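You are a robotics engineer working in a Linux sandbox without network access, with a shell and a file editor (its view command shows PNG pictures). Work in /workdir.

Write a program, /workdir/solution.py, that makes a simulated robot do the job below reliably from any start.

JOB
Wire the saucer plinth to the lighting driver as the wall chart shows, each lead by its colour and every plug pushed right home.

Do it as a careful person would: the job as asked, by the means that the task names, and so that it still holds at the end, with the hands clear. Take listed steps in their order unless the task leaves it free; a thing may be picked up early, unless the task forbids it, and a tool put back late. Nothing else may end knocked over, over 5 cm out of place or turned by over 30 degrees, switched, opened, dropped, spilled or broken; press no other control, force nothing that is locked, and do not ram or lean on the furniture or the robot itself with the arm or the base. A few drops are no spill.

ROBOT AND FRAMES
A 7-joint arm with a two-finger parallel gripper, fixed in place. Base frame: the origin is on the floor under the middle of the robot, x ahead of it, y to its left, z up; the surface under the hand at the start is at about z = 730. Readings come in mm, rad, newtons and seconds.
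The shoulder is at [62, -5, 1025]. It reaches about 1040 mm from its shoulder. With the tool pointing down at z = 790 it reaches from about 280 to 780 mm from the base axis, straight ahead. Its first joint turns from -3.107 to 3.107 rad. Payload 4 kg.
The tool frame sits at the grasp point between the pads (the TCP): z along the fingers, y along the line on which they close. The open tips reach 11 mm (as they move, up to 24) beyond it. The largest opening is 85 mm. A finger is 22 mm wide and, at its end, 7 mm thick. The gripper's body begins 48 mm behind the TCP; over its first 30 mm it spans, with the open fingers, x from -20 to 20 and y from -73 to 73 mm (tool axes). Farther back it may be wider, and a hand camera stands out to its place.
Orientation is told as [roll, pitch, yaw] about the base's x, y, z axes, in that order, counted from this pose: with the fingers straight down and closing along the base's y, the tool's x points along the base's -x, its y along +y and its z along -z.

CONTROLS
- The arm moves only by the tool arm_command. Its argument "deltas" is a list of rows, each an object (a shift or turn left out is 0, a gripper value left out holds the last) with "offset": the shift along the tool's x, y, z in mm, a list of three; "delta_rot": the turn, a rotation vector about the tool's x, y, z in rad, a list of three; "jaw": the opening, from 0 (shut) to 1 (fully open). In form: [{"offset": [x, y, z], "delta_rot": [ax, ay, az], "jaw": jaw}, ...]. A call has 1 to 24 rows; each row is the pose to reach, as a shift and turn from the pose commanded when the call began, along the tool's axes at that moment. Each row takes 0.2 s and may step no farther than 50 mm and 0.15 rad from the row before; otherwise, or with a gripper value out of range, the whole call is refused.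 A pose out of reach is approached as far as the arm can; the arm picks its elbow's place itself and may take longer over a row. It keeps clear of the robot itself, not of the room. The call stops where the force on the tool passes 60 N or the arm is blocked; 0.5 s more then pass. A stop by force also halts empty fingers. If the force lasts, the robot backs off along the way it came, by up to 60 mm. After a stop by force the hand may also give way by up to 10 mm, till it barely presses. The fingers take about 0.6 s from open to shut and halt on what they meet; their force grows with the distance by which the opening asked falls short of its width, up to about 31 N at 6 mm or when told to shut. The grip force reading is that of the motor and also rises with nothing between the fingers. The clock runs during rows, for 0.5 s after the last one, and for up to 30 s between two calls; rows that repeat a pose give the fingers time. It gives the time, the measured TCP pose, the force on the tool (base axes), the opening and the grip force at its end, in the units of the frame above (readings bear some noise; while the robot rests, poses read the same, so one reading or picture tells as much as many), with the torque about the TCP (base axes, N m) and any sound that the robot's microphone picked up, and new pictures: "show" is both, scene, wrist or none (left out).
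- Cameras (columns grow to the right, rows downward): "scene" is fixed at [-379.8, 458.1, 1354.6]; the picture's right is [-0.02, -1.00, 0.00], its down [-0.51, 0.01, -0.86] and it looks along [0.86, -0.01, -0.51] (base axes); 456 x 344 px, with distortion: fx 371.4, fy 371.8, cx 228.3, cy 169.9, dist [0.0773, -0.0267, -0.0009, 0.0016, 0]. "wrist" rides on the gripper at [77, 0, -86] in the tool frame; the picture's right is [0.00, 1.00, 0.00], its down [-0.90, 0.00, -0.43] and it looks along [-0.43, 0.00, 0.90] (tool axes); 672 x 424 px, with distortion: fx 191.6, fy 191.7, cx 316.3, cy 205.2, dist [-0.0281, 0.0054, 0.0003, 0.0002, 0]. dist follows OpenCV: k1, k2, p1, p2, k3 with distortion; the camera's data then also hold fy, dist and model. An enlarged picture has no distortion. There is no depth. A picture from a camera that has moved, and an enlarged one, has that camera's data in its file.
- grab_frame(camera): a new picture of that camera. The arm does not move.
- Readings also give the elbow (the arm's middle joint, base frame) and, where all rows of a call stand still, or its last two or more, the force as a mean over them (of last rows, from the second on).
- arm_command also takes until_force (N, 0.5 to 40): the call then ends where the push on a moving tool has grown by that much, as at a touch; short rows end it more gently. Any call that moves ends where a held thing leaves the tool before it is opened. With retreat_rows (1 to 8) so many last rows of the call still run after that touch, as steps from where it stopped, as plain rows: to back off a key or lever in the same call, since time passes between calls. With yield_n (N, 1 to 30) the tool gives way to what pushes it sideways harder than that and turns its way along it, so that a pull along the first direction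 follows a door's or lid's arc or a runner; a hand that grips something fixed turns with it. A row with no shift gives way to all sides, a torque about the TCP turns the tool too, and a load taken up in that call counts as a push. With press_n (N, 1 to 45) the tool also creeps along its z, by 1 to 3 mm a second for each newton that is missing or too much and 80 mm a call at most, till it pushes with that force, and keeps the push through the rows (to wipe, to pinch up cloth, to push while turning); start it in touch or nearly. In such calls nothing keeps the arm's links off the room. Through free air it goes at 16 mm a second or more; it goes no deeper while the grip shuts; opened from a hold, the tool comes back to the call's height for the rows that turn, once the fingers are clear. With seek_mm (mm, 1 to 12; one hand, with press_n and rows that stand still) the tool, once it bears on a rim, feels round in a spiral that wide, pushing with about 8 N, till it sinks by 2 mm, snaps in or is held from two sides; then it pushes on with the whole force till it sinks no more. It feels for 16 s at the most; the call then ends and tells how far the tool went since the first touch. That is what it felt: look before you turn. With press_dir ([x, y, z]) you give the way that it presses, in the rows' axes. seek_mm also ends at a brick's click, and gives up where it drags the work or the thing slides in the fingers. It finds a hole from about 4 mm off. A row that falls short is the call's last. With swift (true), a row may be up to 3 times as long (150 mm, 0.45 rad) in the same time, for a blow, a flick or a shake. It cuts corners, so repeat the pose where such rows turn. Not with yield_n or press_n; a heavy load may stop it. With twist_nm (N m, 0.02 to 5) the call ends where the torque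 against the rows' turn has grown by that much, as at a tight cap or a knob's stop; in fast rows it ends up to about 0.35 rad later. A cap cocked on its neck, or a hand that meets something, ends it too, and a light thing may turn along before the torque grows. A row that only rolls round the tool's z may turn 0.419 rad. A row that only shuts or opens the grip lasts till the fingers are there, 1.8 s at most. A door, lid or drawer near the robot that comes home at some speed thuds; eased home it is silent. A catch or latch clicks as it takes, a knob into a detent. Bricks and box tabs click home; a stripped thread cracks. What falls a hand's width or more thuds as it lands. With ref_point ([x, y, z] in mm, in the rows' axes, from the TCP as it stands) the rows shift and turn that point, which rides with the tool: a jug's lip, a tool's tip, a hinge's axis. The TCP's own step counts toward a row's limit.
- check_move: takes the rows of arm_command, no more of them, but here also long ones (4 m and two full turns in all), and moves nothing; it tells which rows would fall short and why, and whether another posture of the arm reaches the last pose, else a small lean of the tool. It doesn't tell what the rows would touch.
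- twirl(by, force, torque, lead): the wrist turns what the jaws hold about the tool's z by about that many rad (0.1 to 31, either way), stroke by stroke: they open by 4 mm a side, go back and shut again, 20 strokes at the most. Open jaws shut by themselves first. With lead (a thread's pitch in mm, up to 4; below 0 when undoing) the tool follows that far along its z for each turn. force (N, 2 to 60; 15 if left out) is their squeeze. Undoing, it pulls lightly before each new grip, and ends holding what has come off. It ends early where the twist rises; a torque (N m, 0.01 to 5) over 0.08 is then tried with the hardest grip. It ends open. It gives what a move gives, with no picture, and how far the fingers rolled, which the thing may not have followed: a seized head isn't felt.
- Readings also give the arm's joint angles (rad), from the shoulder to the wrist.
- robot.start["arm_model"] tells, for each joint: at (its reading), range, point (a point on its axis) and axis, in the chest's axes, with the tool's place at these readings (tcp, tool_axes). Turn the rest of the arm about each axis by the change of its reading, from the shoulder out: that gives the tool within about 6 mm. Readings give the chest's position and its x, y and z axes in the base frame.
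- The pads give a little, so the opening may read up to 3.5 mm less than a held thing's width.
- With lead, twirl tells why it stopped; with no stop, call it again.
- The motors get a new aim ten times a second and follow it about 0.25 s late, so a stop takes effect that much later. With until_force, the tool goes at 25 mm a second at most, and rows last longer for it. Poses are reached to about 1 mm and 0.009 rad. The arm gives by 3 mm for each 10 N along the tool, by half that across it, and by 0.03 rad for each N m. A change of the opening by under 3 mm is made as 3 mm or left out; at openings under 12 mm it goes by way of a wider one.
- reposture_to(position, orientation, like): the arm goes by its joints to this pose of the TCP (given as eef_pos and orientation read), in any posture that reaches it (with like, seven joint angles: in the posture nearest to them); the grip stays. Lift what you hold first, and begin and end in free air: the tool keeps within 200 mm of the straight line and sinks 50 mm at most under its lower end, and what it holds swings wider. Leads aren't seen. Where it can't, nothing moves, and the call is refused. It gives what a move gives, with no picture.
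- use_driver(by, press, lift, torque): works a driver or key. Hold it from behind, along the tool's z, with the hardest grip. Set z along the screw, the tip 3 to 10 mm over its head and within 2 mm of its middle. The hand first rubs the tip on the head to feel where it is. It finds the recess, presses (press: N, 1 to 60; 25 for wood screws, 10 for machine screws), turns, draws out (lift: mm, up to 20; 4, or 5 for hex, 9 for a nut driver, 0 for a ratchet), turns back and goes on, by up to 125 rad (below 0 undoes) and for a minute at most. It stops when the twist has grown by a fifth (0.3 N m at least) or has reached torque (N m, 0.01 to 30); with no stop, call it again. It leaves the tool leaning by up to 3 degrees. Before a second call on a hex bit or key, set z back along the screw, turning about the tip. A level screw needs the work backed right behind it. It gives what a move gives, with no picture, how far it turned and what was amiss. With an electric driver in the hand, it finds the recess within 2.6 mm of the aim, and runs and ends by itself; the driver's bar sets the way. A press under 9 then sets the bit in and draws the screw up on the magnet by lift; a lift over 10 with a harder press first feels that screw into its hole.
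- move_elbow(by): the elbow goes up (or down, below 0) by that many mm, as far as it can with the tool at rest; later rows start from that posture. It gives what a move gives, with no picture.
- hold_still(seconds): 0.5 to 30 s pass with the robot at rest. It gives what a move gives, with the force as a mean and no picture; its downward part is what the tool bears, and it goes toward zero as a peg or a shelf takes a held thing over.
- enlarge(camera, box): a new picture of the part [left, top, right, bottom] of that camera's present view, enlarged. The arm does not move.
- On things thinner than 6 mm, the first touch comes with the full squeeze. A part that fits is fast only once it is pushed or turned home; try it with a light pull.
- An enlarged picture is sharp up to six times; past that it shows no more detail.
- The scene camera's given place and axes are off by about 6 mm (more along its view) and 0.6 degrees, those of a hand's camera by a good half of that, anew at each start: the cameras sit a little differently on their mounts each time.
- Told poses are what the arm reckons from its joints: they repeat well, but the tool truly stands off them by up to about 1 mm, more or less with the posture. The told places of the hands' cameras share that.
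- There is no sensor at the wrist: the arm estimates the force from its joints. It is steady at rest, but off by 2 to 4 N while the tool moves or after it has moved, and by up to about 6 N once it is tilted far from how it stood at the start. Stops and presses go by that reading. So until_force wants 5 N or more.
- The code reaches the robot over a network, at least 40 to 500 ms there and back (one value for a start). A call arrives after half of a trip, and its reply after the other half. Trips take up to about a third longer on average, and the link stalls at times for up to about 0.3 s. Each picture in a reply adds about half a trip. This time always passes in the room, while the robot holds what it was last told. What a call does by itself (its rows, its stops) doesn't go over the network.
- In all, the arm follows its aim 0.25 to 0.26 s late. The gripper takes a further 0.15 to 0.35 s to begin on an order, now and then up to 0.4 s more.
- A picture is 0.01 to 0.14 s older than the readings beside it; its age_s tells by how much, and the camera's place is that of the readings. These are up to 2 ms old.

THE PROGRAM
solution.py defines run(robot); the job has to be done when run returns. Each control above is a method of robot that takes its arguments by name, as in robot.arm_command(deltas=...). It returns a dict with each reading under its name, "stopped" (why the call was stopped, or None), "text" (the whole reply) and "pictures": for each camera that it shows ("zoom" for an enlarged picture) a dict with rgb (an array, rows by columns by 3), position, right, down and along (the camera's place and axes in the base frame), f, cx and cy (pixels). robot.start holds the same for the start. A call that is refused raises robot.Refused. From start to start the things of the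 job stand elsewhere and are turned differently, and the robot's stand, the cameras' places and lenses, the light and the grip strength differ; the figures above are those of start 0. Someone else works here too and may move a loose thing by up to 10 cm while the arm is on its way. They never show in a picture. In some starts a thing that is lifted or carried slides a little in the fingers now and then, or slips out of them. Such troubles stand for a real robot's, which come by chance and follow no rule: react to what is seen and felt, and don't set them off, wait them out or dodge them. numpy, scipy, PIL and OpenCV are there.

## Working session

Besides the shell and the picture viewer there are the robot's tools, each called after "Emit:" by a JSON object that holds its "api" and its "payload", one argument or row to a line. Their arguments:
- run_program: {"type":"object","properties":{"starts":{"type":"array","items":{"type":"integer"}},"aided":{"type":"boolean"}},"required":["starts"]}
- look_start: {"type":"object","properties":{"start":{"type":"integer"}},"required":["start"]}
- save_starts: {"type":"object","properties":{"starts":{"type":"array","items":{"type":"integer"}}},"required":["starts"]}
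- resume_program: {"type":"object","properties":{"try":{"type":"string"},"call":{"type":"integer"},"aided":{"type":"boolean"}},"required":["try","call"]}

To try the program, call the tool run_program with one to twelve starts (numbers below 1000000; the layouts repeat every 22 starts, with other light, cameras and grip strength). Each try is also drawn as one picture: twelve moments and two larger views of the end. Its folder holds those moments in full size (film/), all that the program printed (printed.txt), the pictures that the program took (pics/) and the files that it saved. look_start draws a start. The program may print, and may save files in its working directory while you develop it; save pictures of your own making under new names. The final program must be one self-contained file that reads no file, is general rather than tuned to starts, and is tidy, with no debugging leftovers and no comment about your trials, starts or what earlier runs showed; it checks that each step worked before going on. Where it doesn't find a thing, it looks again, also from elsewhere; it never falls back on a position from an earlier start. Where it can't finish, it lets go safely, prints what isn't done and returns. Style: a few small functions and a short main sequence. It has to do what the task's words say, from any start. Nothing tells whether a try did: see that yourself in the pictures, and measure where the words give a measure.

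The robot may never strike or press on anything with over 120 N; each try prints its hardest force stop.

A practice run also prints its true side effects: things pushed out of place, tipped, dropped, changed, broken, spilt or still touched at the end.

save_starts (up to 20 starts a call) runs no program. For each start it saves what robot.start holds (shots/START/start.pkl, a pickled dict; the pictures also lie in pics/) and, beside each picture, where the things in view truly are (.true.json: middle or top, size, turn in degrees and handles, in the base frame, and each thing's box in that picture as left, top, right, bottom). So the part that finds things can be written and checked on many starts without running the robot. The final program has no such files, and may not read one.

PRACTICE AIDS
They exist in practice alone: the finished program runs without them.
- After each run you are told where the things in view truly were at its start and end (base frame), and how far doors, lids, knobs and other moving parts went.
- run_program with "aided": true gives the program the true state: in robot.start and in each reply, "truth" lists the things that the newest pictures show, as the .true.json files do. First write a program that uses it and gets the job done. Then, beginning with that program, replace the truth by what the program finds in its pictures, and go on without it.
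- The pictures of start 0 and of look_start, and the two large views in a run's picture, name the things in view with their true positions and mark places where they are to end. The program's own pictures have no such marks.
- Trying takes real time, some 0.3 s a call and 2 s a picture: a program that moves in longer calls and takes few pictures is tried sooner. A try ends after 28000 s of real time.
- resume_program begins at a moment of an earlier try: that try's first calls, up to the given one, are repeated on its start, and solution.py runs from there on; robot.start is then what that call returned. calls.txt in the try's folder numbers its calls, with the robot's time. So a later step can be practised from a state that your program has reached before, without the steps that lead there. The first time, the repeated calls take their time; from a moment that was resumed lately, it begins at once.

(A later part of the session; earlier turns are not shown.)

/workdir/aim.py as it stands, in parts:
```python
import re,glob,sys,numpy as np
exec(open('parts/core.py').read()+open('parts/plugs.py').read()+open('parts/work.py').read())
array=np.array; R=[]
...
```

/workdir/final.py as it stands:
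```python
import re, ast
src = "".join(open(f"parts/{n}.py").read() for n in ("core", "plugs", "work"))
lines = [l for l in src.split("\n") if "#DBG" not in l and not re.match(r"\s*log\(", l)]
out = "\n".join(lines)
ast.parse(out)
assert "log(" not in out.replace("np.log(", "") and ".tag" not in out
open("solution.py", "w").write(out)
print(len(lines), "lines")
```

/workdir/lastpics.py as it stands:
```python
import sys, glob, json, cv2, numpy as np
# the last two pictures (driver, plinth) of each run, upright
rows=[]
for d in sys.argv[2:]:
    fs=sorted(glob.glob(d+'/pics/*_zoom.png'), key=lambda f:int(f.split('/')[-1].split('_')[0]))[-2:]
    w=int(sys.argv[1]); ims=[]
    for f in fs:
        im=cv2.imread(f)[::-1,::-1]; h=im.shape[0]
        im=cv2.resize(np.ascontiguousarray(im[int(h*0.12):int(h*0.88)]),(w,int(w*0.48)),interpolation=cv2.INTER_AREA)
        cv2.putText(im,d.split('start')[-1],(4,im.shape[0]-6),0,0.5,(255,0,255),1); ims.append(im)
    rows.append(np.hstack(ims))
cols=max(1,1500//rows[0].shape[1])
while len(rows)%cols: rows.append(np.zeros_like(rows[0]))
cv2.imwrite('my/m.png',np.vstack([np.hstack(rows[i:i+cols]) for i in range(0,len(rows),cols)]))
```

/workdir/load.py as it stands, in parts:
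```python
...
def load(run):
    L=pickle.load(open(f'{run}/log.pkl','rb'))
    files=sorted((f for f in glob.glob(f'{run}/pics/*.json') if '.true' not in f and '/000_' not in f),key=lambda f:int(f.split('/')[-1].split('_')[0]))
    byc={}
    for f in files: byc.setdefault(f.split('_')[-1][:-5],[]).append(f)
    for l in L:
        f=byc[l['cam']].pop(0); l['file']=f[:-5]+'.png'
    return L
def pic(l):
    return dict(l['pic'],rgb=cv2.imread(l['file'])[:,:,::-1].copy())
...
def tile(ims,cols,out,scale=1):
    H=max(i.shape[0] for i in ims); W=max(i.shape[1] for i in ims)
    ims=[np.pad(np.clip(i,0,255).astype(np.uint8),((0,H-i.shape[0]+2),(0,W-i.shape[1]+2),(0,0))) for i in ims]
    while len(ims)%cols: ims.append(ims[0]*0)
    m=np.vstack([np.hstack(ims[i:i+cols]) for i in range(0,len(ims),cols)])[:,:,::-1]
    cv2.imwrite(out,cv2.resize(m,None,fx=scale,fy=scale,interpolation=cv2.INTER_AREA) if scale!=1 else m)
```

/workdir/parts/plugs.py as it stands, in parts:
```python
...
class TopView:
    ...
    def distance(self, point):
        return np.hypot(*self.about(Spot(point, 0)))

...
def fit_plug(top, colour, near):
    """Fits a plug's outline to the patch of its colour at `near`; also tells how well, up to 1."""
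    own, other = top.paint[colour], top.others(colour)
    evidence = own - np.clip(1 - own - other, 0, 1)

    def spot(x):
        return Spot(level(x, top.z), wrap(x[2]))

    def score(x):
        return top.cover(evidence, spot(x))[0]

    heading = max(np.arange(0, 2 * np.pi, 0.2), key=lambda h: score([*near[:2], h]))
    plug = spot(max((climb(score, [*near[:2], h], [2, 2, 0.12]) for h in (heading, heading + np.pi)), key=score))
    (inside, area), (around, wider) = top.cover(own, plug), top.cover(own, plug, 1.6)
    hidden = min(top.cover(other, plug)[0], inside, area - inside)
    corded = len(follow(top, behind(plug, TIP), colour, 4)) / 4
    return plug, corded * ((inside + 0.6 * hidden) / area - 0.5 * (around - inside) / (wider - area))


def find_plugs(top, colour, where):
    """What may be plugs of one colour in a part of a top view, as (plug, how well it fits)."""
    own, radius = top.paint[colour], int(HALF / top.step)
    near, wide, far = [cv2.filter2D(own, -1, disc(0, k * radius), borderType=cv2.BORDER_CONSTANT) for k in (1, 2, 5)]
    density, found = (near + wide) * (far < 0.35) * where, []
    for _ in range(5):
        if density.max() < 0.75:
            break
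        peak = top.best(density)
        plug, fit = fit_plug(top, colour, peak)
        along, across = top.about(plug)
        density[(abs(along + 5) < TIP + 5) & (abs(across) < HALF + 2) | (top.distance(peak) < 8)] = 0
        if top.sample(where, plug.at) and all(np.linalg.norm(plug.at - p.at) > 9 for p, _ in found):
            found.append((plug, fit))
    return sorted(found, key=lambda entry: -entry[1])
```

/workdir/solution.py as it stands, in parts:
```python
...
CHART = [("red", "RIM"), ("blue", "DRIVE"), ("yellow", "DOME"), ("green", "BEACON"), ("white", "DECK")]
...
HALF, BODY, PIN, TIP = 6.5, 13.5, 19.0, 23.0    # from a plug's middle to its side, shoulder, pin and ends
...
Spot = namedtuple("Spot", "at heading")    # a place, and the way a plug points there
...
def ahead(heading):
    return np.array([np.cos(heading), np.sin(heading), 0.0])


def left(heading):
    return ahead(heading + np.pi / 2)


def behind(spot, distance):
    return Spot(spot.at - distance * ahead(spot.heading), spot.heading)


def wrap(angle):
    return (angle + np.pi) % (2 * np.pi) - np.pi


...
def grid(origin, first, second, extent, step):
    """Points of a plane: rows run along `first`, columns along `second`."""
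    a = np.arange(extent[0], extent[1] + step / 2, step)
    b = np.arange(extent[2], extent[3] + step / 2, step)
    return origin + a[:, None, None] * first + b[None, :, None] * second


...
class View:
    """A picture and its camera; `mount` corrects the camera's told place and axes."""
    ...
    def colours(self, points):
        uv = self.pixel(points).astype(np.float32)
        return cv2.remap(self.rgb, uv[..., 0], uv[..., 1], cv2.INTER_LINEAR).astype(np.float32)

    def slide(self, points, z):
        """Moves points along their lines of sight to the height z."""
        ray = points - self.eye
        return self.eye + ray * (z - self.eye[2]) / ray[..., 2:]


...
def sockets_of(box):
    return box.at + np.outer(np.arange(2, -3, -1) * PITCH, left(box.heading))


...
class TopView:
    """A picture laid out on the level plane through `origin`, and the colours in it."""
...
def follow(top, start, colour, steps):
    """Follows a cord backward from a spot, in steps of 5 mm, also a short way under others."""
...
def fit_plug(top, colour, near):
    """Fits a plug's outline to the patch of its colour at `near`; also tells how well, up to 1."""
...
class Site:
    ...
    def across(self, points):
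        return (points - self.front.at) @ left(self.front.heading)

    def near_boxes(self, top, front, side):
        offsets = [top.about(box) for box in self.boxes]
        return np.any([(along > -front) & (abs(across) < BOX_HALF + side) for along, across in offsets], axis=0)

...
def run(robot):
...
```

View /workdir/my/m.png

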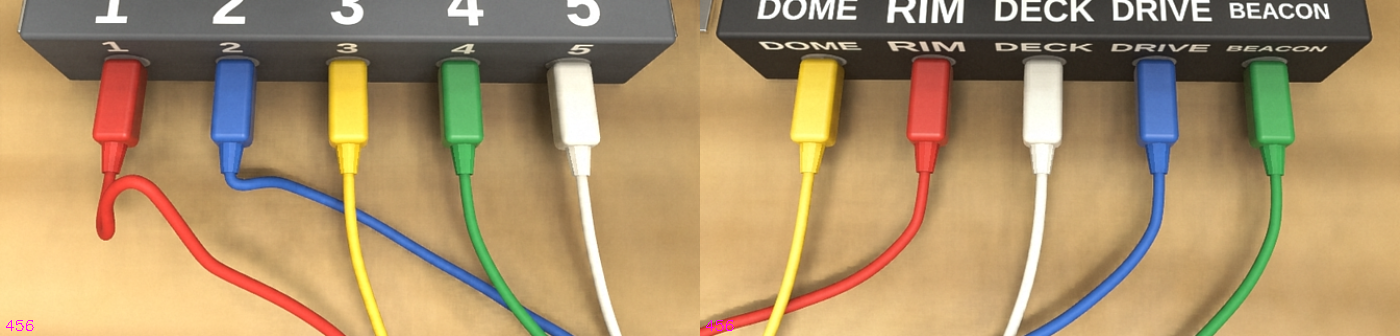

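```bash
cd /workdir && cat > t456.py <<'E'
import json, sys, cv2, numpy as np
exec(open(sys.argv[1]).read())
def view(n):
    p=json.load(open(f'runs/030_start456/pics/{n}_zoom.json')); p={k:np.array(v) if isinstance(v,list) else v for k,v in p.items()}
    p['rgb']=cv2.imread(f'runs/030_start456/pics/{n}_zoom.png')[...,::-1].copy(); return View(p)
h=np.pi/4; box=Spot(np.array([253.,597,757])+15.5*ahead(h),h)
top=TopView(view(404),behind(box,30),(-45,45,-105,105),0.5)
for k,(c,_) in enumerate(CHART):
    seat=behind(Spot(sockets_of(box)[k],h),BODY)
    plug,fit=fit_plug(top,c,seat.at)
    print(c,'fit',round(fit,2),'cord steps',len(follow(top,behind(plug,TIP),c,4)),'with side starts',[len(follow(top,Spot(behind(plug,TIP).at,plug.heading+t),c,4)) for t in(-0.8,0.8)],'off',((seat.at-plug.at)@ahead(h)).round(1),'turn',round(wrap(plug.heading-h),2))
E
python t456.py solution.py; cat load.py
```

```text
red fit 0.9 cord steps 4 with side starts [4, 4] off 4.9 turn -0.0
blue fit 0.44 cord steps 2 with side starts [1, 4] off 4.6 turn 0.01
yellow fit 0.93 cord steps 4 with side starts [4, 4] off 5.1 turn 0.01
green fit 0.87 cord steps 4 with side starts [4, 4] off 4.9 turn -0.0
white fit 0.69 cord steps 4 with side starts [4, 4] off 4.2 turn 0.01
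import pickle,glob,json,cv2,numpy as np
np.set_printoptions(precision=2,suppress=True,linewidth=200)
def load(run):
    L=pickle.load(open(f'{run}/log.pkl','rb'))
    files=sorted((f for f in glob.glob(f'{run}/pics/*.json') if '.true' not in f and '/000_' not in f),key=lambda f:int(f.split('/')[-1].split('_')[0]))
    byc={}
    for f in files: byc.setdefault(f.split('_')[-1][:-5],[]).append(f)
    for l in L:
        f=byc[l['cam']].pop(0); l['file']=f[:-5]+'.png'
    return L
def pic(l):
    return dict(l['pic'],rgb=cv2.imread(l['file'])[:,:,::-1].copy())
def things(l):
    T=l['truth']
    return (T['things'] if isinstance(T,dict) else T) or []
def tile(ims,cols,out,scale=1):
    H=max(i.shape[0] for i in ims); W=max(i.shape[1] for i in ims)
    ims=[np.pad(np.clip(i,0,255).astype(np.uint8),((0,H-i.shape[0]+2),(0,W-i.shape[1]+2),(0,0))) for i in ims]
    while len(ims)%cols: ims.append(ims[0]*0)
    m=np.vstack([np.hstack(ims[i:i+cols]) for i in range(0,len(ims),cols)])[:,:,::-1]
    cv2.imwrite(out,cv2.resize(m,None,fx=scale,fy=scale,interpolation=cv2.INTER_AREA) if scale!=1 else m)
```

```bash
cd /workdir && python - <<'E'
p='parts/plugs.py'; s=open(p).read()
a='''    corded = len(follow(top, behind(plug, TIP), colour, 4)) / 4
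'''
b='''    tails = [Spot(behind(plug, TIP).at, plug.heading + bend) for bend in (0, -0.8, 0.8)]
    corded = max(len(follow(top, tail, colour, 4)) for tail in tails) / 4
'''
assert s.count(a)==1; open(p,'w').write(s.replace(a,b))
E
python final.py && python t456.py solution.py && cat > cmp.py <<'E'
import sys, glob
from load import *
from multiprocessing import Pool
old,new={}, {}
exec(open('final_v9.py').read(),old); exec(open('solution.py').read(),new)
def work(run):
    cv2.setNumThreads(1)
    out=[]; n=0; L=load(run); m=new
    for i,l in enumerate(L):
        if l['cam']!='zoom' or l['tag']!='over': continue
        site=m['Site'](*[m['Spot'](*b) for b in l['hand']['boxes']]); v=m['View'](pic(l),l['hand']['mount'])
        c=v.eye+40*m['ahead'](site.front.heading); c[2]=736.5
        ext=(-185,185,-215,215) if v.eye[2]>1070 else (-125,125,-140,140)
        top=m['TopView'](v,m['Spot'](c,site.front.heading),ext,1)
        where=(abs(site.across(top.points))<325)&~site.near_boxes(top,5,0); where&=np.pad(np.ones(np.subtract(where.shape,40),bool),20)
        for col in site.seats:
            w=where&~np.any([top.distance(v.slide(s.at,736.5))<16 for s in site.seats[col]],axis=0)
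            for p,f in m['find_plugs'](top,col,w):
                n+=f>0.5
                tail=m['behind'](p,23); a=len(m['follow'](top,tail,col,4)); b=max(len(m['follow'](top,m['Spot'](tail.at,tail.heading+t),col,4)) for t in(0,-.8,.8))
                if a<b and f>0.5:
                    im=v.colours(m['grid'](p.at,-m['ahead'](p.heading),-m['left'](p.heading),(-35,55,-40,40),0.6)).astype(np.uint8)
                    im=np.ascontiguousarray(im); cv2.putText(im,f'{col[0]} {f*a/b:.2f}>{f:.2f}',(2,12),0,0.4,(0,0,0),1); cv2.putText(im,f'{run[-3:]} {i}',(2,146),0,0.4,(0,0,0),1)
                    out.append(im)
    return n,out
if __name__=='__main__':
    R=Pool(4).map(work,sorted(glob.glob('runs/02[467]_*')))
    ims=sum((o for _,o in R),[]); print(sum(n for n,_ in R),'plugs seen;',len(ims),'changed')
    if ims: tile(ims[:44],11,'my/m.png')
E
nproc; time timeout 560 python cmp.py
```

```text
819 lines
red fit 0.9 cord steps 4 with side starts [4, 4] off 4.9 turn -0.0
blue fit 0.88 cord steps 2 with side starts [1, 4] off 4.6 turn 0.01
yellow fit 0.93 cord steps 4 with side starts [4, 4] off 5.1 turn 0.01
green fit 0.87 cord steps 4 with side starts [4, 4] off 4.9 turn -0.0
white fit 0.69 cord steps 4 with side starts [4, 4] off 4.2 turn 0.01
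2
3268 plugs seen; 14 changed
real	6m39.508s
user	12m26.885s
sys	0m2.064s
```

View /workdir/my/m.png

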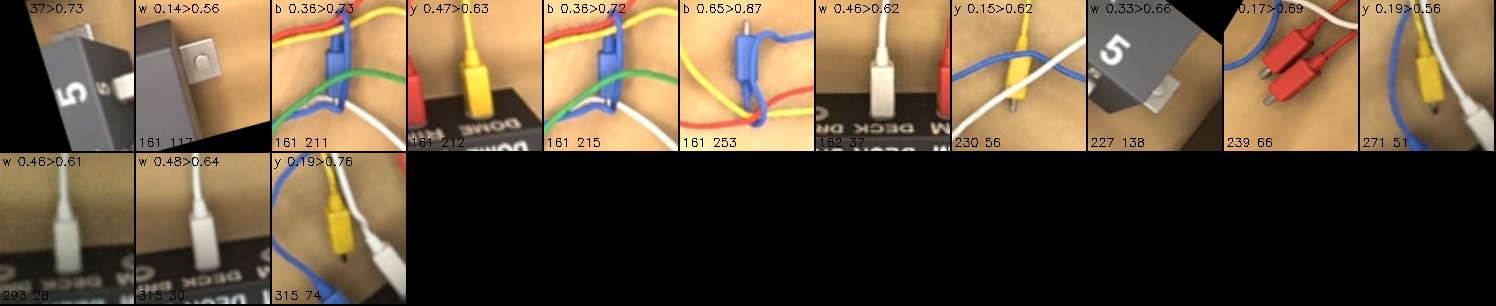

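```bash
cd /workdir && diff final_v9.py solution.py
```

```text
429c429,430
<     corded = len(follow(top, behind(plug, TIP), colour, 4)) / 4
---
>     tails = [Spot(behind(plug, TIP).at, plug.heading + bend) for bend in (0, -0.8, 0.8)]
>     corded = max(len(follow(top, tail, colour, 4)) for tail in tails) / 4
```

```bash
cd /workdir && python - <<'E'
p='parts/plugs.py'; s=open(p).read()
def rep(a,b):
    global s
    assert s.count(a)==1,a; s=s.replace(a,b)
rep('''    tails = [Spot(behind(plug, TIP).at, plug.heading + bend) for bend in (0, -0.8, 0.8)]
    corded = max(len(follow(top, tail, colour, 4)) for tail in tails) / 4
    return plug, corded * ((inside + 0.6 * hidden) / area - 0.5 * (around - inside) / (wider - area))
''','''    return plug, (inside + 0.6 * hidden) / area - 0.5 * (around - inside) / (wider - area)
''')
rep('''            found.append((plug, fit))
''','''            corded = len(follow(top, behind(plug, TIP), colour, 4)) / 4
            found.append((plug, corded * fit))
''')
open(p,'w').write(s)
E
python final.py && diff final_v9.py solution.py; python t456.py solution.py; cat > cmp2.py <<'E'
import glob
from load import *
old,new={}, {}
exec(open('final_v9.py').read(),old); exec(open('solution.py').read(),new)
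n=ch=empty=0
for run in sorted(glob.glob('runs/02[467]_*')):
    O=[l for l in load(run) if l['tag']=='check' and l['cam']=='zoom']
    for k,l in enumerate(O):
        res=[]
        for m in (old,new):
            site=m['Site'](*[m['Spot'](*b) for b in l['hand']['boxes']]); end=k%2; box=site.boxes[end]
            top=m['TopView'](m['View'](pic(l),l['hand']['mount']),m['behind'](box,30),(-45,45,-105,105),0.5); r=[]
            for c,seats in site.seats.items():
                p,f=m['fit_plug'](top,c,seats[end].at)
                r.append(bool(f>0.6 and np.linalg.norm(seats[end].at-p.at)<5 and abs(m['wrap'](p.heading-box.heading))<0.3))
            res.append(r)
        n+=5; empty+=5-sum(res[1]); ch+=sum(a!=b for a,b in zip(*res))
print(n,'seats checked;',empty,'seen empty;',ch,'verdicts changed')
E
timeout 500 python cmp2.py; cp solution.py final_v10.py; rm -rf __pycache__
```

```text
818 lines
429,430c429
<     corded = len(follow(top, behind(plug, TIP), colour, 4)) / 4
<     return plug, corded * ((inside + 0.6 * hidden) / area - 0.5 * (around - inside) / (wider - area))
---
>     return plug, (inside + 0.6 * hidden) / area - 0.5 * (around - inside) / (wider - area)
446c445,446
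<             found.append((plug, fit))
---
>             corded = len(follow(top, behind(plug, TIP), colour, 4)) / 4
>             found.append((plug, corded * fit))
red fit 0.9 cord steps 4 with side starts [4, 4] off 4.9 turn -0.0
blue fit 0.88 cord steps 2 with side starts [1, 4] off 4.6 turn 0.01
yellow fit 0.93 cord steps 4 with side starts [4, 4] off 5.1 turn 0.01
green fit 0.87 cord steps 4 with side starts [4, 4] off 4.9 turn -0.0
white fit 0.69 cord steps 4 with side starts [4, 4] off 4.2 turn 0.01
530 seats checked; 4 seen empty; 0 verdicts changed
```

Emit:
{"api": "run_program", "payload": {
  "starts": [662,664,665,667,668,672,673,675,676,677,679,681]
}}

```text
start 662: the program ran to its end; ended at 721 s after 334 calls; force stops 0; side effects: none; picture: runs/031_start662/film.png
truly, at the start (base frame, mm): green lead middle [372.0, 344.0, 733.0]; green plug middle [497.0, 338.0, 736.0], turned -102.0 degrees; green plug middle [488.0, 299.0, 736.0], turned -102.0 degrees; red lead middle [342.0, 185.0, 733.0]; red plug middle [467.0, 209.0, 736.0], turned -88.0 degrees; red plug middle [461.0, 173.0, 736.0], turned -87.0 degrees; white lead middle [361.0, 133.0, 733.0]; white plug middle [486.0, 135.0, 736.0], turned -97.0 degrees; white plug middle [480.0, 95.0, 736.0], turned -102.0 degrees; blue lead middle [321.0, 43.0, 732.0]; blue plug middle [446.0, 37.0, 736.0], turned -102.0 degrees; blue plug middle [437.0, -2.0, 736.0], turned -102.0 degrees; yellow lead middle [341.0, -56.0, 732.0]; yellow plug middle [464.0, -68.0, 736.0], turned -104.0 degrees; yellow plug middle [454.0, -106.0, 736.0], turned -104.0 degrees; crew cabin middle [440.0, 523.0, 775.0], turned -90.0 degrees
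truly, at the end (base frame, mm): green lead middle [456.0, 59.0, 744.0]; green plug middle [551.0, 205.0, 756.0], turned -90.0 degrees; green plug middle [551.0, -89.0, 755.0], turned -91.0 degrees; red lead middle [463.0, 181.0, 744.0]; red plug middle [551.0, 319.0, 756.0], turned -90.0 degrees; red plug middle [551.0, 26.0, 756.0], turned -91.0 degrees; white lead middle [437.0, 81.0, 739.0]; white plug middle [550.0, 167.0, 756.0], turned -89.0 degrees; white plug middle [551.0, -13.0, 756.0], turned -90.0 degrees; blue lead middle [470.0, 114.0, 742.0]; blue plug middle [551.0, 281.0, 756.0], turned -89.0 degrees; blue plug middle [551.0, -51.0, 756.0], turned -91.0 degrees; yellow lead middle [437.0, 152.0, 742.0]; yellow plug middle [551.0, 243.0, 756.0], turned -90.0 degrees; yellow plug middle [551.0, 63.0, 756.0], turned -90.0 degrees; red gear middle [500.0, -280.0, 754.0], turned -90.0 degrees
All five leads are wired and every plug is home.

start 664: the program ran to its end; ended at 871 s after 418 calls; force stops 0; side effects: none; picture: runs/031_start664/film.png
truly, at the start (base frame, mm): green lead middle [46.0, 527.0, 733.0]; green plug middle [160.0, 577.0, 736.0], turned -76.0 degrees; green plug middle [170.0, 538.0, 736.0], turned -76.0 degrees; red lead middle [172.0, 440.0, 733.0]; red plug middle [254.0, 531.0, 736.0], turned -50.0 degrees; red plug middle [278.0, 506.0, 736.0], turned -56.0 degrees; white lead middle [198.0, 389.0, 733.0]; white plug middle [318.0, 432.0, 736.0], turned -71.0 degrees; white plug middle [320.0, 393.0, 736.0], turned -77.0 degrees; blue lead middle [186.0, 269.0, 732.0]; blue plug middle [299.0, 321.0, 736.0], turned -74.0 degrees; blue plug middle [310.0, 283.0, 736.0], turned -74.0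 degrees; yellow lead middle [422.0, 169.0, 732.0]; yellow plug middle [429.0, 293.0, 736.0], turned -12.0 degrees; yellow plug middle [468.0, 284.0, 736.0], turned -12.0 degrees; spacer middle [509.0, 71.0, 743.0], turned -45.0 degrees
truly, at the end (base frame, mm): green lead middle [348.0, 372.0, 746.0]; green plug middle [316.0, 535.0, 756.0], turned -45.0 degrees; green plug middle [523.0, 327.0, 756.0], turned -45.0 degrees; red lead middle [273.0, 446.0, 739.0]; red plug middle [235.0, 615.0, 756.0], turned -45.0 degrees; red plug middle [443.0, 407.0, 756.0], turned -45.0 degrees; white lead middle [320.0, 414.0, 753.0]; white plug middle [342.0, 507.0, 756.0], turned -44.0 degrees; white plug middle [469.0, 380.0, 756.0], turned -45.0 degrees; blue lead middle [317.0, 414.0, 746.0]; blue plug middle [262.0, 588.0, 756.0], turned -44.0 degrees; blue plug middle [496.0, 354.0, 756.0], turned -47.0 degrees; yellow lead middle [284.0, 412.0, 754.0]; yellow plug middle [289.0, 562.0, 756.0], turned -45.0 degrees; yellow plug middle [416.0, 434.0, 756.0], turned -45.0 degrees; red gear middle [622.0, 156.0, 754.0], turned -45.0 degrees
All five leads are wired and every plug is home.

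start 665: the program ran to its end; ended at 991 s after 560 calls; force stops 0; side effects: none; picture: runs/031_start665/film.png
truly, at the start (base frame, mm): green lead middle [27.0, 599.0, 733.0]; green plug middle [75.0, 717.0, 736.0], turned -31.0 degrees; green plug middle [106.0, 692.0, 736.0], turned -30.0 degrees; red lead middle [44.0, 514.0, 733.0]; red plug middle [116.0, 616.0, 736.0], turned -42.0 degrees; red plug middle [142.0, 588.0, 736.0], turned -49.0 degrees; white lead middle [149.0, 417.0, 732.0]; white plug middle [184.0, 537.0, 736.0], turned -25.0 degrees; white plug middle [220.0, 520.0, 736.0], turned -25.0 degrees; blue lead middle [268.0, 349.0, 734.0]; blue plug middle [307.0, 468.0, 736.0], turned -27.0 degrees; blue plug middle [342.0, 448.0, 736.0], turned -28.0 degrees; yellow lead middle [337.0, 310.0, 734.0]; yellow plug middle [435.0, 385.0, 736.0], turned -61.0 degrees; yellow plug middle [455.0, 351.0, 736.0], turned -61.0 degrees; spacer middle [449.0, 223.0, 743.0], turned -45.0 degrees
truly, at the end (base frame, mm): green lead middle [248.0, 476.0, 743.0]; green plug middle [209.0, 641.0, 756.0], turned -44.0 degrees; green plug middle [417.0, 433.0, 756.0], turned -45.0 degrees; red lead middle [169.0, 555.0, 741.0]; red plug middle [129.0, 721.0, 756.0], turned -45.0 degrees; red plug middle [337.0, 514.0, 756.0], turned -45.0 degrees; white lead middle [220.0, 476.0, 741.0]; white plug middle [236.0, 614.0, 756.0], turned -44.0 degrees; white plug middle [364.0, 487.0, 756.0], turned -45.0 degrees; blue lead middle [224.0, 515.0, 744.0]; blue plug middle [156.0, 694.0, 756.0], turned -43.0 degrees; blue plug middle [390.0, 460.0, 756.0], turned -45.0 degrees; yellow lead middle [227.0, 512.0, 752.0];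 yellow plug middle [310.0, 540.0, 757.0], turned 135.0 degrees; yellow plug middle [183.0, 667.0, 756.0], turned -44.0 degrees; red gear middle [516.0, 262.0, 754.0], turned -45.0 degrees
All five leads are wired and every plug is home.

start 667: the program ran to its end; ended at 790 s after 357 calls; force stops 0; side effects: none; picture: runs/031_start667/film.png
truly, at the start (base frame, mm): green lead middle [398.0, 471.0, 733.0]; green plug middle [519.0, 444.0, 736.0], turned -111.0 degrees; green plug middle [505.0, 407.0, 736.0], turned -111.0 degrees; red lead middle [354.0, 366.0, 733.0]; red plug middle [478.0, 364.0, 736.0], turned -100.0 degrees; red plug middle [471.0, 325.0, 736.0], turned -100.0 degrees; white lead middle [321.0, 290.0, 732.0]; white plug middle [444.0, 271.0, 736.0], turned -108.0 degrees; white plug middle [432.0, 233.0, 736.0], turned -108.0 degrees; blue lead middle [358.0, 110.0, 733.0]; blue plug middle [487.0, 140.0, 736.0], turned -84.0 degrees; blue plug middle [474.0, 102.0, 736.0], turned -84.0 degrees; yellow lead middle [389.0, 53.0, 733.0]; yellow plug middle [512.0, 41.0, 736.0], turned -103.0 degrees; yellow plug middle [503.0, 2.0, 736.0], turned -103.0 degrees; rover middle [260.0, 623.0, 746.0], turned -82.0 degrees
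truly, at the end (base frame, mm): green lead middle [457.0, 158.0, 746.0]; green plug middle [551.0, 305.0, 757.0], turned -90.0 degrees; green plug middle [551.0, 11.0, 756.0], turned -90.0 degrees; red lead middle [463.0, 266.0, 743.0]; red plug middle [551.0, 419.0, 756.0], turned -88.0 degrees; red plug middle [551.0, 125.0, 756.0], turned -91.0 degrees; white lead middle [448.0, 181.0, 740.0]; white plug middle [551.0, 267.0, 756.0], turned -90.0 degrees; white plug middle [551.0, 87.0, 756.0], turned -90.0 degrees; blue lead middle [479.0, 207.0, 742.0]; blue plug middle [551.0, 381.0, 756.0], turned -90.0 degrees; blue plug middle [551.0, 50.0, 756.0], turned -91.0 degrees; yellow lead middle [439.0, 237.0, 741.0]; yellow plug middle [551.0, 343.0, 756.0], turned -89.0 degrees; yellow plug middle [551.0, 163.0, 756.0], turned -90.0 degrees; red gear middle [500.0, -180.0, 754.0], turned -90.0 degrees
All five leads are wired and every plug is home.

start 668: the program ran to its end; ended at 699 s after 351 calls; force stops 0; side effects: none; picture: runs/031_start668/film.png
truly, at the start (base frame, mm): green lead middle [108.0, 522.0, 733.0]; green plug middle [130.0, 644.0, 736.0], turned -20.0 degrees; green plug middle [167.0, 631.0, 736.0], turned -20.0 degrees; red lead middle [166.0, 494.0, 733.0]; red plug middle [249.0, 584.0, 736.0], turned -37.0 degrees; red plug middle [274.0, 556.0, 736.0], turned -54.0 degrees; white lead middle [220.0, 398.0, 732.0]; white plug middle [307.0, 488.0, 736.0], turned -53.0 degrees; white plug middle [331.0, 456.0, 736.0], turned -53.0 degrees; blue lead middle [361.0, 339.0, 733.0]; blue plug middle [421.0, 447.0, 736.0], turned -37.0 degrees; blue plug middle [453.0, 424.0, 736.0], turned -43.0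 degrees; yellow lead middle [367.0, 279.0, 733.0]; yellow plug middle [479.0, 333.0, 736.0], turned -73.0 degrees; yellow plug middle [490.0, 295.0, 736.0], turned -73.0 degrees; rover middle [-115.0, 624.0, 746.0], turned -37.0 degrees
truly, at the end (base frame, mm): green lead middle [353.0, 434.0, 743.0]; green plug middle [316.0, 605.0, 756.0], turned -45.0 degrees; green plug middle [523.0, 398.0, 756.0], turned -45.0 degrees; red lead middle [270.0, 521.0, 744.0]; red plug middle [235.0, 685.0, 756.0], turned -42.0 degrees; red plug middle [442.0, 479.0, 756.0], turned -47.0 degrees; white lead middle [325.0, 435.0, 739.0]; white plug middle [342.0, 578.0, 756.0], turned -45.0 degrees; white plug middle [470.0, 451.0, 756.0], turned -45.0 degrees; blue lead middle [320.0, 485.0, 745.0]; blue plug middle [262.0, 659.0, 756.0], turned -44.0 degrees; blue plug middle [496.0, 425.0, 756.0], turned -46.0 degrees; yellow lead middle [271.0, 490.0, 741.0]; yellow plug middle [289.0, 632.0, 756.0], turned -44.0 degrees; yellow plug middle [416.0, 505.0, 756.0], turned -45.0 degrees; red gear middle [622.0, 226.0, 754.0], turned -45.0 degrees
All five leads are wired and every plug is home.

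start 672: the program ran to its end; ended at 744 s after 406 calls; force stops 0; side effects: none; picture: runs/031_start672/film.png
truly, at the start (base frame, mm): green lead middle [15.0, 527.0, 733.0]; green plug middle [105.0, 613.0, 736.0], turned -56.0 degrees; green plug middle [128.0, 580.0, 736.0], turned -56.0 degrees; red lead middle [117.0, 510.0, 733.0]; red plug middle [186.0, 614.0, 736.0], turned -43.0 degrees; red plug middle [216.0, 586.0, 736.0], turned -43.0 degrees; white lead middle [188.0, 360.0, 733.0]; white plug middle [238.0, 476.0, 736.0], turned -32.0 degrees; white plug middle [269.0, 451.0, 736.0], turned -34.0 degrees; blue lead middle [235.0, 300.0, 733.0]; blue plug middle [338.0, 369.0, 736.0], turned -61.0 degrees; blue plug middle [355.0, 333.0, 736.0], turned -66.0 degrees; yellow lead middle [351.0, 196.0, 732.0]; yellow plug middle [435.0, 288.0, 736.0], turned -52.0 degrees; yellow plug middle [460.0, 256.0, 736.0], turned -52.0 degrees
truly, at the end (base frame, mm): green lead middle [317.0, 400.0, 743.0]; green plug middle [280.0, 570.0, 756.0], turned -45.0 degrees; green plug middle [488.0, 362.0, 756.0], turned -46.0 degrees; red lead middle [244.0, 480.0, 743.0]; red plug middle [200.0, 650.0, 756.0], turned -44.0 degrees; red plug middle [407.0, 443.0, 756.0], turned -45.0 degrees; white lead middle [289.0, 404.0, 740.0]; white plug middle [307.0, 543.0, 755.0], turned -44.0 degrees; white plug middle [434.0, 416.0, 756.0], turned -45.0 degrees; blue lead middle [294.0, 447.0, 744.0]; blue plug middle [227.0, 623.0, 756.0], turned -43.0 degrees; blue plug middle [461.0, 389.0, 756.0], turned -47.0 degrees; yellow lead middle [236.0, 452.0, 742.0]; yellow plug middle [253.0, 597.0, 756.0], turned -45.0 degrees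; yellow plug middle [380.0, 470.0, 755.0], turned -45.0 degrees; red gear middle [587.0, 191.0, 754.0], turned -45.0 degrees
All five leads are wired and every plug is home.

start 673: the program ran to its end; ended at 603 s after 334 calls; force stops 0; side effects: none; picture: runs/031_start673/film.png
truly, at the start (base frame, mm): green lead middle [333.0, 513.0, 733.0]; green plug middle [457.0, 502.0, 736.0], turned -104.0 degrees; green plug middle [447.0, 464.0, 736.0], turned -104.0 degrees; red lead middle [355.0, 303.0, 733.0]; red plug middle [465.0, 362.0, 736.0], turned -69.0 degrees; red plug middle [476.0, 324.0, 736.0], turned -74.0 degrees; white lead middle [330.0, 258.0, 733.0]; white plug middle [453.0, 265.0, 736.0], turned -91.0 degrees; white plug middle [453.0, 227.0, 736.0], turned -96.0 degrees; blue lead middle [339.0, 142.0, 732.0]; blue plug middle [462.0, 162.0, 736.0], turned -90.0 degrees; blue plug middle [462.0, 122.0, 736.0], turned -90.0 degrees; yellow lead middle [399.0, 33.0, 732.0]; yellow plug middle [523.0, 36.0, 736.0], turned -98.0 degrees; yellow plug middle [518.0, -3.0, 736.0], turned -98.0 degrees; spacer middle [425.0, -110.0, 743.0], turned -90.0 degrees
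truly, at the end (base frame, mm): green lead middle [456.0, 209.0, 745.0]; green plug middle [551.0, 355.0, 756.0], turned -90.0 degrees; green plug middle [551.0, 61.0, 756.0], turned -90.0 degrees; red lead middle [457.0, 322.0, 741.0]; red plug middle [551.0, 469.0, 756.0], turned -90.0 degrees; red plug middle [551.0, 175.0, 756.0], turned -90.0 degrees; white lead middle [437.0, 228.0, 739.0]; white plug middle [551.0, 317.0, 756.0], turned -90.0 degrees; white plug middle [551.0, 137.0, 756.0], turned -90.0 degrees; blue lead middle [470.0, 265.0, 744.0]; blue plug middle [551.0, 431.0, 756.0], turned -90.0 degrees; blue plug middle [551.0, 99.0, 756.0], turned -91.0 degrees; yellow lead middle [437.0, 299.0, 742.0]; yellow plug middle [551.0, 393.0, 756.0], turned -90.0 degrees; yellow plug middle [551.0, 213.0, 756.0], turned -90.0 degrees; red gear middle [500.0, -130.0, 754.0], turned -90.0 degrees
All five leads are wired and every plug is home.

start 675: the program ran to its end; ended at 1808 s after 908 calls; force stops 0; side effects: none; picture: runs/031_start675/film.png
truly, at the start (base frame, mm): green lead middle [118.0, 454.0, 734.0]; green plug middle [184.0, 558.0, 736.0], turned -40.0 degrees; green plug middle [215.0, 533.0, 737.0], turned -42.0 degrees; red lead middle [136.0, 568.0, 733.0]; red plug middle [197.0, 676.0, 736.0], turned -38.0 degrees; red plug middle [229.0, 651.0, 736.0], turned -39.0 degrees; white lead middle [183.0, 517.0, 733.0]; white plug middle [295.0, 572.0, 736.0], turned -73.0 degrees; white plug middle [306.0, 534.0, 736.0], turned -73.0 degrees; blue lead middle [246.0, 431.0, 732.0]; blue plug middle [345.0, 507.0, 736.0], turned -62.0 degrees; blue plug middle [363.0, 471.0, 736.0], turned -62.0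 degrees; yellow lead middle [308.0, 205.0, 731.0]; yellow plug middle [332.0, 327.0, 736.0], turned -21.0 degrees; yellow plug middle [370.0, 312.0, 736.0], turned -21.0 degrees
truly, at the end (base frame, mm): green lead middle [310.0, 508.0, 749.0]; green plug middle [280.0, 640.0, 755.0], turned -45.0 degrees; green plug middle [487.0, 433.0, 756.0], turned -47.0 degrees; red lead middle [235.0, 552.0, 745.0]; red plug middle [200.0, 721.0, 756.0], turned -45.0 degrees; red plug middle [407.0, 514.0, 756.0], turned -46.0 degrees; white lead middle [269.0, 521.0, 741.0]; white plug middle [306.0, 614.0, 756.0], turned -48.0 degrees; white plug middle [434.0, 487.0, 756.0], turned -47.0 degrees; blue lead middle [286.0, 518.0, 747.0]; blue plug middle [227.0, 694.0, 756.0], turned -45.0 degrees; blue plug middle [461.0, 460.0, 756.0], turned -45.0 degrees; yellow lead middle [233.0, 527.0, 743.0]; yellow plug middle [253.0, 668.0, 756.0], turned -45.0 degrees; yellow plug middle [381.0, 540.0, 756.0], turned -45.0 degrees; red gear middle [587.0, 262.0, 754.0], turned -45.0 degrees
All five leads are wired and every plug is home.

start 676: the program ran to its end; ended at 575 s after 275 calls; force stops 0; side effects: none; picture: runs/031_start676/film.png
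truly, at the start (base frame, mm): green lead middle [44.0, 491.0, 733.0]; green plug middle [116.0, 592.0, 736.0], turned -44.0 degrees; green plug middle [144.0, 564.0, 736.0], turned -44.0 degrees; red lead middle [109.0, 448.0, 733.0]; red plug middle [216.0, 512.0, 736.0], turned -68.0 degrees; red plug middle [230.0, 475.0, 736.0], turned -68.0 degrees; white lead middle [205.0, 400.0, 732.0]; white plug middle [311.0, 465.0, 736.0], turned -67.0 degrees; white plug middle [326.0, 428.0, 736.0], turned -67.0 degrees; blue lead middle [336.0, 233.0, 732.0]; blue plug middle [344.0, 358.0, 736.0], turned -18.0 degrees; blue plug middle [383.0, 347.0, 736.0], turned -16.0 degrees; yellow lead middle [292.0, 216.0, 734.0]; yellow plug middle [394.0, 283.0, 736.0], turned -68.0 degrees; yellow plug middle [415.0, 245.0, 737.0], turned -68.0 degrees; rover middle [-151.0, 589.0, 746.0], turned -37.0 degrees
truly, at the end (base frame, mm): green lead middle [317.0, 400.0, 743.0]; green plug middle [280.0, 570.0, 756.0], turned -45.0 degrees; green plug middle [488.0, 362.0, 756.0], turned -46.0 degrees; red lead middle [232.0, 485.0, 741.0]; red plug middle [200.0, 650.0, 756.0], turned -44.0 degrees; red plug middle [407.0, 443.0, 756.0], turned -45.0 degrees; white lead middle [288.0, 401.0, 738.0]; white plug middle [307.0, 543.0, 756.0], turned -45.0 degrees; white plug middle [434.0, 416.0, 756.0], turned -46.0 degrees; blue lead middle [286.0, 449.0, 744.0]; blue plug middle [226.0, 624.0, 756.0], turned -45.0 degrees; blue plug middle [461.0, 389.0, 756.0], turned -46.0 degrees; yellow lead middle [235.0, 452.0, 742.0]; yellow plug middle [253.0, 597.0, 756.0], turned -45.0 degrees; yellow plug middle [380.0, 470.0, 756.0], turned -45.0 degrees; red gear middle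 [587.0, 191.0, 754.0], turned -45.0 degrees
All five leads are wired and every plug is home.

start 677: the program ran to its end; ended at 968 s after 505 calls; force stops 0; side effects: none; picture: runs/031_start677/film.png
truly, at the start (base frame, mm): green lead middle [-15.0, 599.0, 733.0]; green plug middle [68.0, 692.0, 736.0], turned -51.0 degrees; green plug middle [93.0, 661.0, 736.0], turned -51.0 degrees; red lead middle [94.0, 504.0, 733.0]; red plug middle [196.0, 575.0, 736.0], turned -64.0 degrees; red plug middle [213.0, 539.0, 736.0], turned -64.0 degrees; white lead middle [173.0, 385.0, 732.0]; white plug middle [246.0, 486.0, 736.0], turned -45.0 degrees; white plug middle [274.0, 457.0, 736.0], turned -45.0 degrees; blue lead middle [285.0, 290.0, 733.0]; blue plug middle [311.0, 411.0, 736.0], turned -23.0 degrees; blue plug middle [349.0, 398.0, 736.0], turned -20.0 degrees; yellow lead middle [269.0, 253.0, 734.0]; yellow plug middle [351.0, 343.0, 736.0], turned -55.0 degrees; yellow plug middle [381.0, 311.0, 736.0], turned -48.0 degrees
truly, at the end (base frame, mm): green lead middle [276.0, 443.0, 739.0]; green plug middle [245.0, 605.0, 756.0], turned -45.0 degrees; green plug middle [452.0, 398.0, 756.0], turned -46.0 degrees; red lead middle [221.0, 520.0, 744.0]; red plug middle [164.0, 686.0, 756.0], turned -44.0 degrees; red plug middle [372.0, 478.0, 756.0], turned -45.0 degrees; white lead middle [239.0, 459.0, 744.0]; white plug middle [272.0, 578.0, 756.0], turned -44.0 degrees; white plug middle [398.0, 451.0, 756.0], turned -46.0 degrees; blue lead middle [266.0, 482.0, 746.0]; blue plug middle [191.0, 658.0, 756.0], turned -44.0 degrees; blue plug middle [425.0, 424.0, 756.0], turned -46.0 degrees; yellow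 lead middle [215.0, 482.0, 743.0]; yellow plug middle [218.0, 632.0, 756.0], turned -44.0 degrees; yellow plug middle [345.0, 505.0, 756.0], turned -45.0 degrees; red gear middle [552.0, 226.0, 754.0], turned -45.0 degrees
All five leads are wired and every plug is home.

start 679: the program ran to its end; ended at 816 s after 384 calls; force stops 0; side effects: none; picture: runs/031_start679/film.png
truly, at the start (base frame, mm): green lead middle [375.0, 404.0, 733.0]; green plug middle [495.0, 362.0, 736.0], turned -128.0 degrees; green plug middle [470.0, 331.0, 736.0], turned -128.0 degrees; red lead middle [355.0, 183.0, 733.0]; red plug middle [454.0, 257.0, 736.0], turned -65.0 degrees; red plug middle [474.0, 223.0, 736.0], turned -65.0 degrees; white lead middle [311.0, 153.0, 734.0]; white plug middle [431.0, 152.0, 737.0], turned -100.0 degrees; white plug middle [433.0, 112.0, 736.0], turned -100.0 degrees; blue lead middle [341.0, -12.0, 732.0]; blue plug middle [444.0, 57.0, 736.0], turned -65.0 degrees; blue plug middle [461.0, 21.0, 736.0], turned -65.0 degrees; yellow lead middle [450.0, -108.0, 732.0]; yellow plug middle [570.0, -142.0, 736.0], turned -115.0 degrees; yellow plug middle [553.0, -178.0, 736.0], turned -115.0 degrees; rover middle [260.0, 523.0, 746.0], turned -82.0 degrees
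truly, at the end (base frame, mm): green lead middle [457.0, 59.0, 747.0]; green plug middle [551.0, 205.0, 756.0], turned -90.0 degrees; green plug middle [551.0, -89.0, 756.0], turned -90.0 degrees; red lead middle [484.0, 163.0, 744.0]; red plug middle [551.0, 319.0, 756.0], turned -90.0 degrees; red plug middle [551.0, 25.0, 756.0], turned -90.0 degrees; white lead middle [487.0, 98.0, 746.0]; white plug middle [551.0, 167.0, 756.0], turned -89.0 degrees; white plug middle [551.0, -13.0, 756.0], turned -91.0 degrees; blue lead middle [481.0, 117.0, 741.0]; blue plug middle [551.0, 281.0, 756.0], turned -90.0 degrees; blue plug middle [551.0, -51.0, 756.0], turned -91.0 degrees; yellow lead middle [437.0, 149.0, 742.0]; yellow plug middle [551.0, 243.0, 756.0], turned -89.0 degrees; yellow plug middle [551.0, 63.0, 756.0], turned -90.0 degrees; red gear middle [500.0, -280.0, 754.0], turned -90.0 degrees
All five leads are wired and every plug is home.

start 681: the program ran to its end; ended at 902 s after 518 calls; force stops 0; side effects: none; picture: runs/031_start681/film.png
truly, at the start (base frame, mm): green lead middle [39.0, 545.0, 733.0]; green plug middle [109.0, 648.0, 736.0], turned -43.0 degrees; green plug middle [138.0, 620.0, 736.0], turned -43.0 degrees; red lead middle [96.0, 484.0, 733.0]; red plug middle [190.0, 565.0, 736.0], turned -58.0 degrees; red plug middle [211.0, 531.0, 736.0], turned -58.0 degrees; white lead middle [174.0, 458.0, 732.0]; white plug middle [276.0, 529.0, 736.0], turned -64.0 degrees; white plug middle [293.0, 493.0, 736.0], turned -64.0 degrees; blue lead middle [290.0, 289.0, 735.0]; blue plug middle [314.0, 411.0, 736.0], turned -23.0 degrees; blue plug middle [352.0, 397.0, 736.0], turned -22.0 degrees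; yellow lead middle [268.0, 268.0, 733.0]; yellow plug middle [376.0, 327.0, 737.0], turned -72.0 degrees; yellow plug middle [391.0, 289.0, 736.0], turned -66.0 degrees; spacer middle [484.0, 187.0, 743.0], turned -45.0 degrees
truly, at the end (base frame, mm): green lead middle [282.0, 435.0, 744.0]; green plug middle [245.0, 605.0, 756.0], turned -45.0 degrees; green plug middle [453.0, 398.0, 756.0], turned -45.0 degrees; red lead middle [200.0, 524.0, 741.0]; red plug middle [164.0, 686.0, 756.0], turned -44.0 degrees; red plug middle [372.0, 478.0, 756.0], turned -46.0 degrees; white lead middle [250.0, 439.0, 738.0]; white plug middle [272.0, 578.0, 756.0], turned -45.0 degrees; white plug middle [398.0, 451.0, 756.0], turned -47.0 degrees; blue lead middle [247.0, 487.0, 744.0]; blue plug middle [191.0, 659.0, 756.0], turned -44.0 degrees; blue plug middle [425.0, 424.0, 755.0], turned -47.0 degrees; yellow lead middle [203.0, 485.0, 742.0]; yellow plug middle [218.0, 632.0, 756.0], turned -45.0 degrees; yellow plug middle [345.0, 505.0, 756.0], turned -45.0 degrees; red gear middle [552.0, 226.0, 754.0], turned -45.0 degrees
All five leads are wired and every plug is home.
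```

```bash
cd /workdir && cmp solution.py final_v10.py && cmp solution.py runs/031_start675/solution.py && echo same && python lastpics.py 375 runs/031_* && python - <<'E'
import glob, json, cv2, numpy as np
exec(open('solution.py').read())
h=np.pi/4; o=Spot(np.array([343.,577,736.5])+15.5*ahead(h),h); F=np.array([-ahead(h),-left(h)])
V=[]
for f in sorted(glob.glob('runs/031_start675/pics/*_zoom.json'),key=lambda f:int(f.split('/')[-1].split('_')[0])):
    p={k:np.array(v) if isinstance(v,list) else v for k,v in json.load(open(f)).items()}
    if abs(p['position'][2]-1100)<6 and (p['position']-o.at)@left(h)>60: V.append((f,p))
ims=[]
for k in np.linspace(0,len(V)-1,12).astype(int):
    f,p=V[k]; p['rgb']=cv2.imread(f[:-4]+'png')
    im=np.ascontiguousarray(View(p).colours(grid(o.at,*F,(-25,290,-300,150),1.25)).astype(np.uint8)); cv2.putText(im,f.split('/')[-1][:-10],(4,245),0,0.5,(255,0,255),1); ims.append(im)
cv2.imwrite('my/m2.png',np.vstack([np.hstack(ims[i:i+4]) for i in (0,4,8)])); print(len(V))
E
awk '{print $4}' runs/031_start675/calls.txt | sort | uniq -c; grep -c . runs/031_*/printed.txt | cut -d: -f2 | tr '\n' ' '
```

```text
same
37
    681 arm_command
    226 enlarge
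      1 reposture_to
1 1 1 1 1 1 1 1 1 1 1 1 
```

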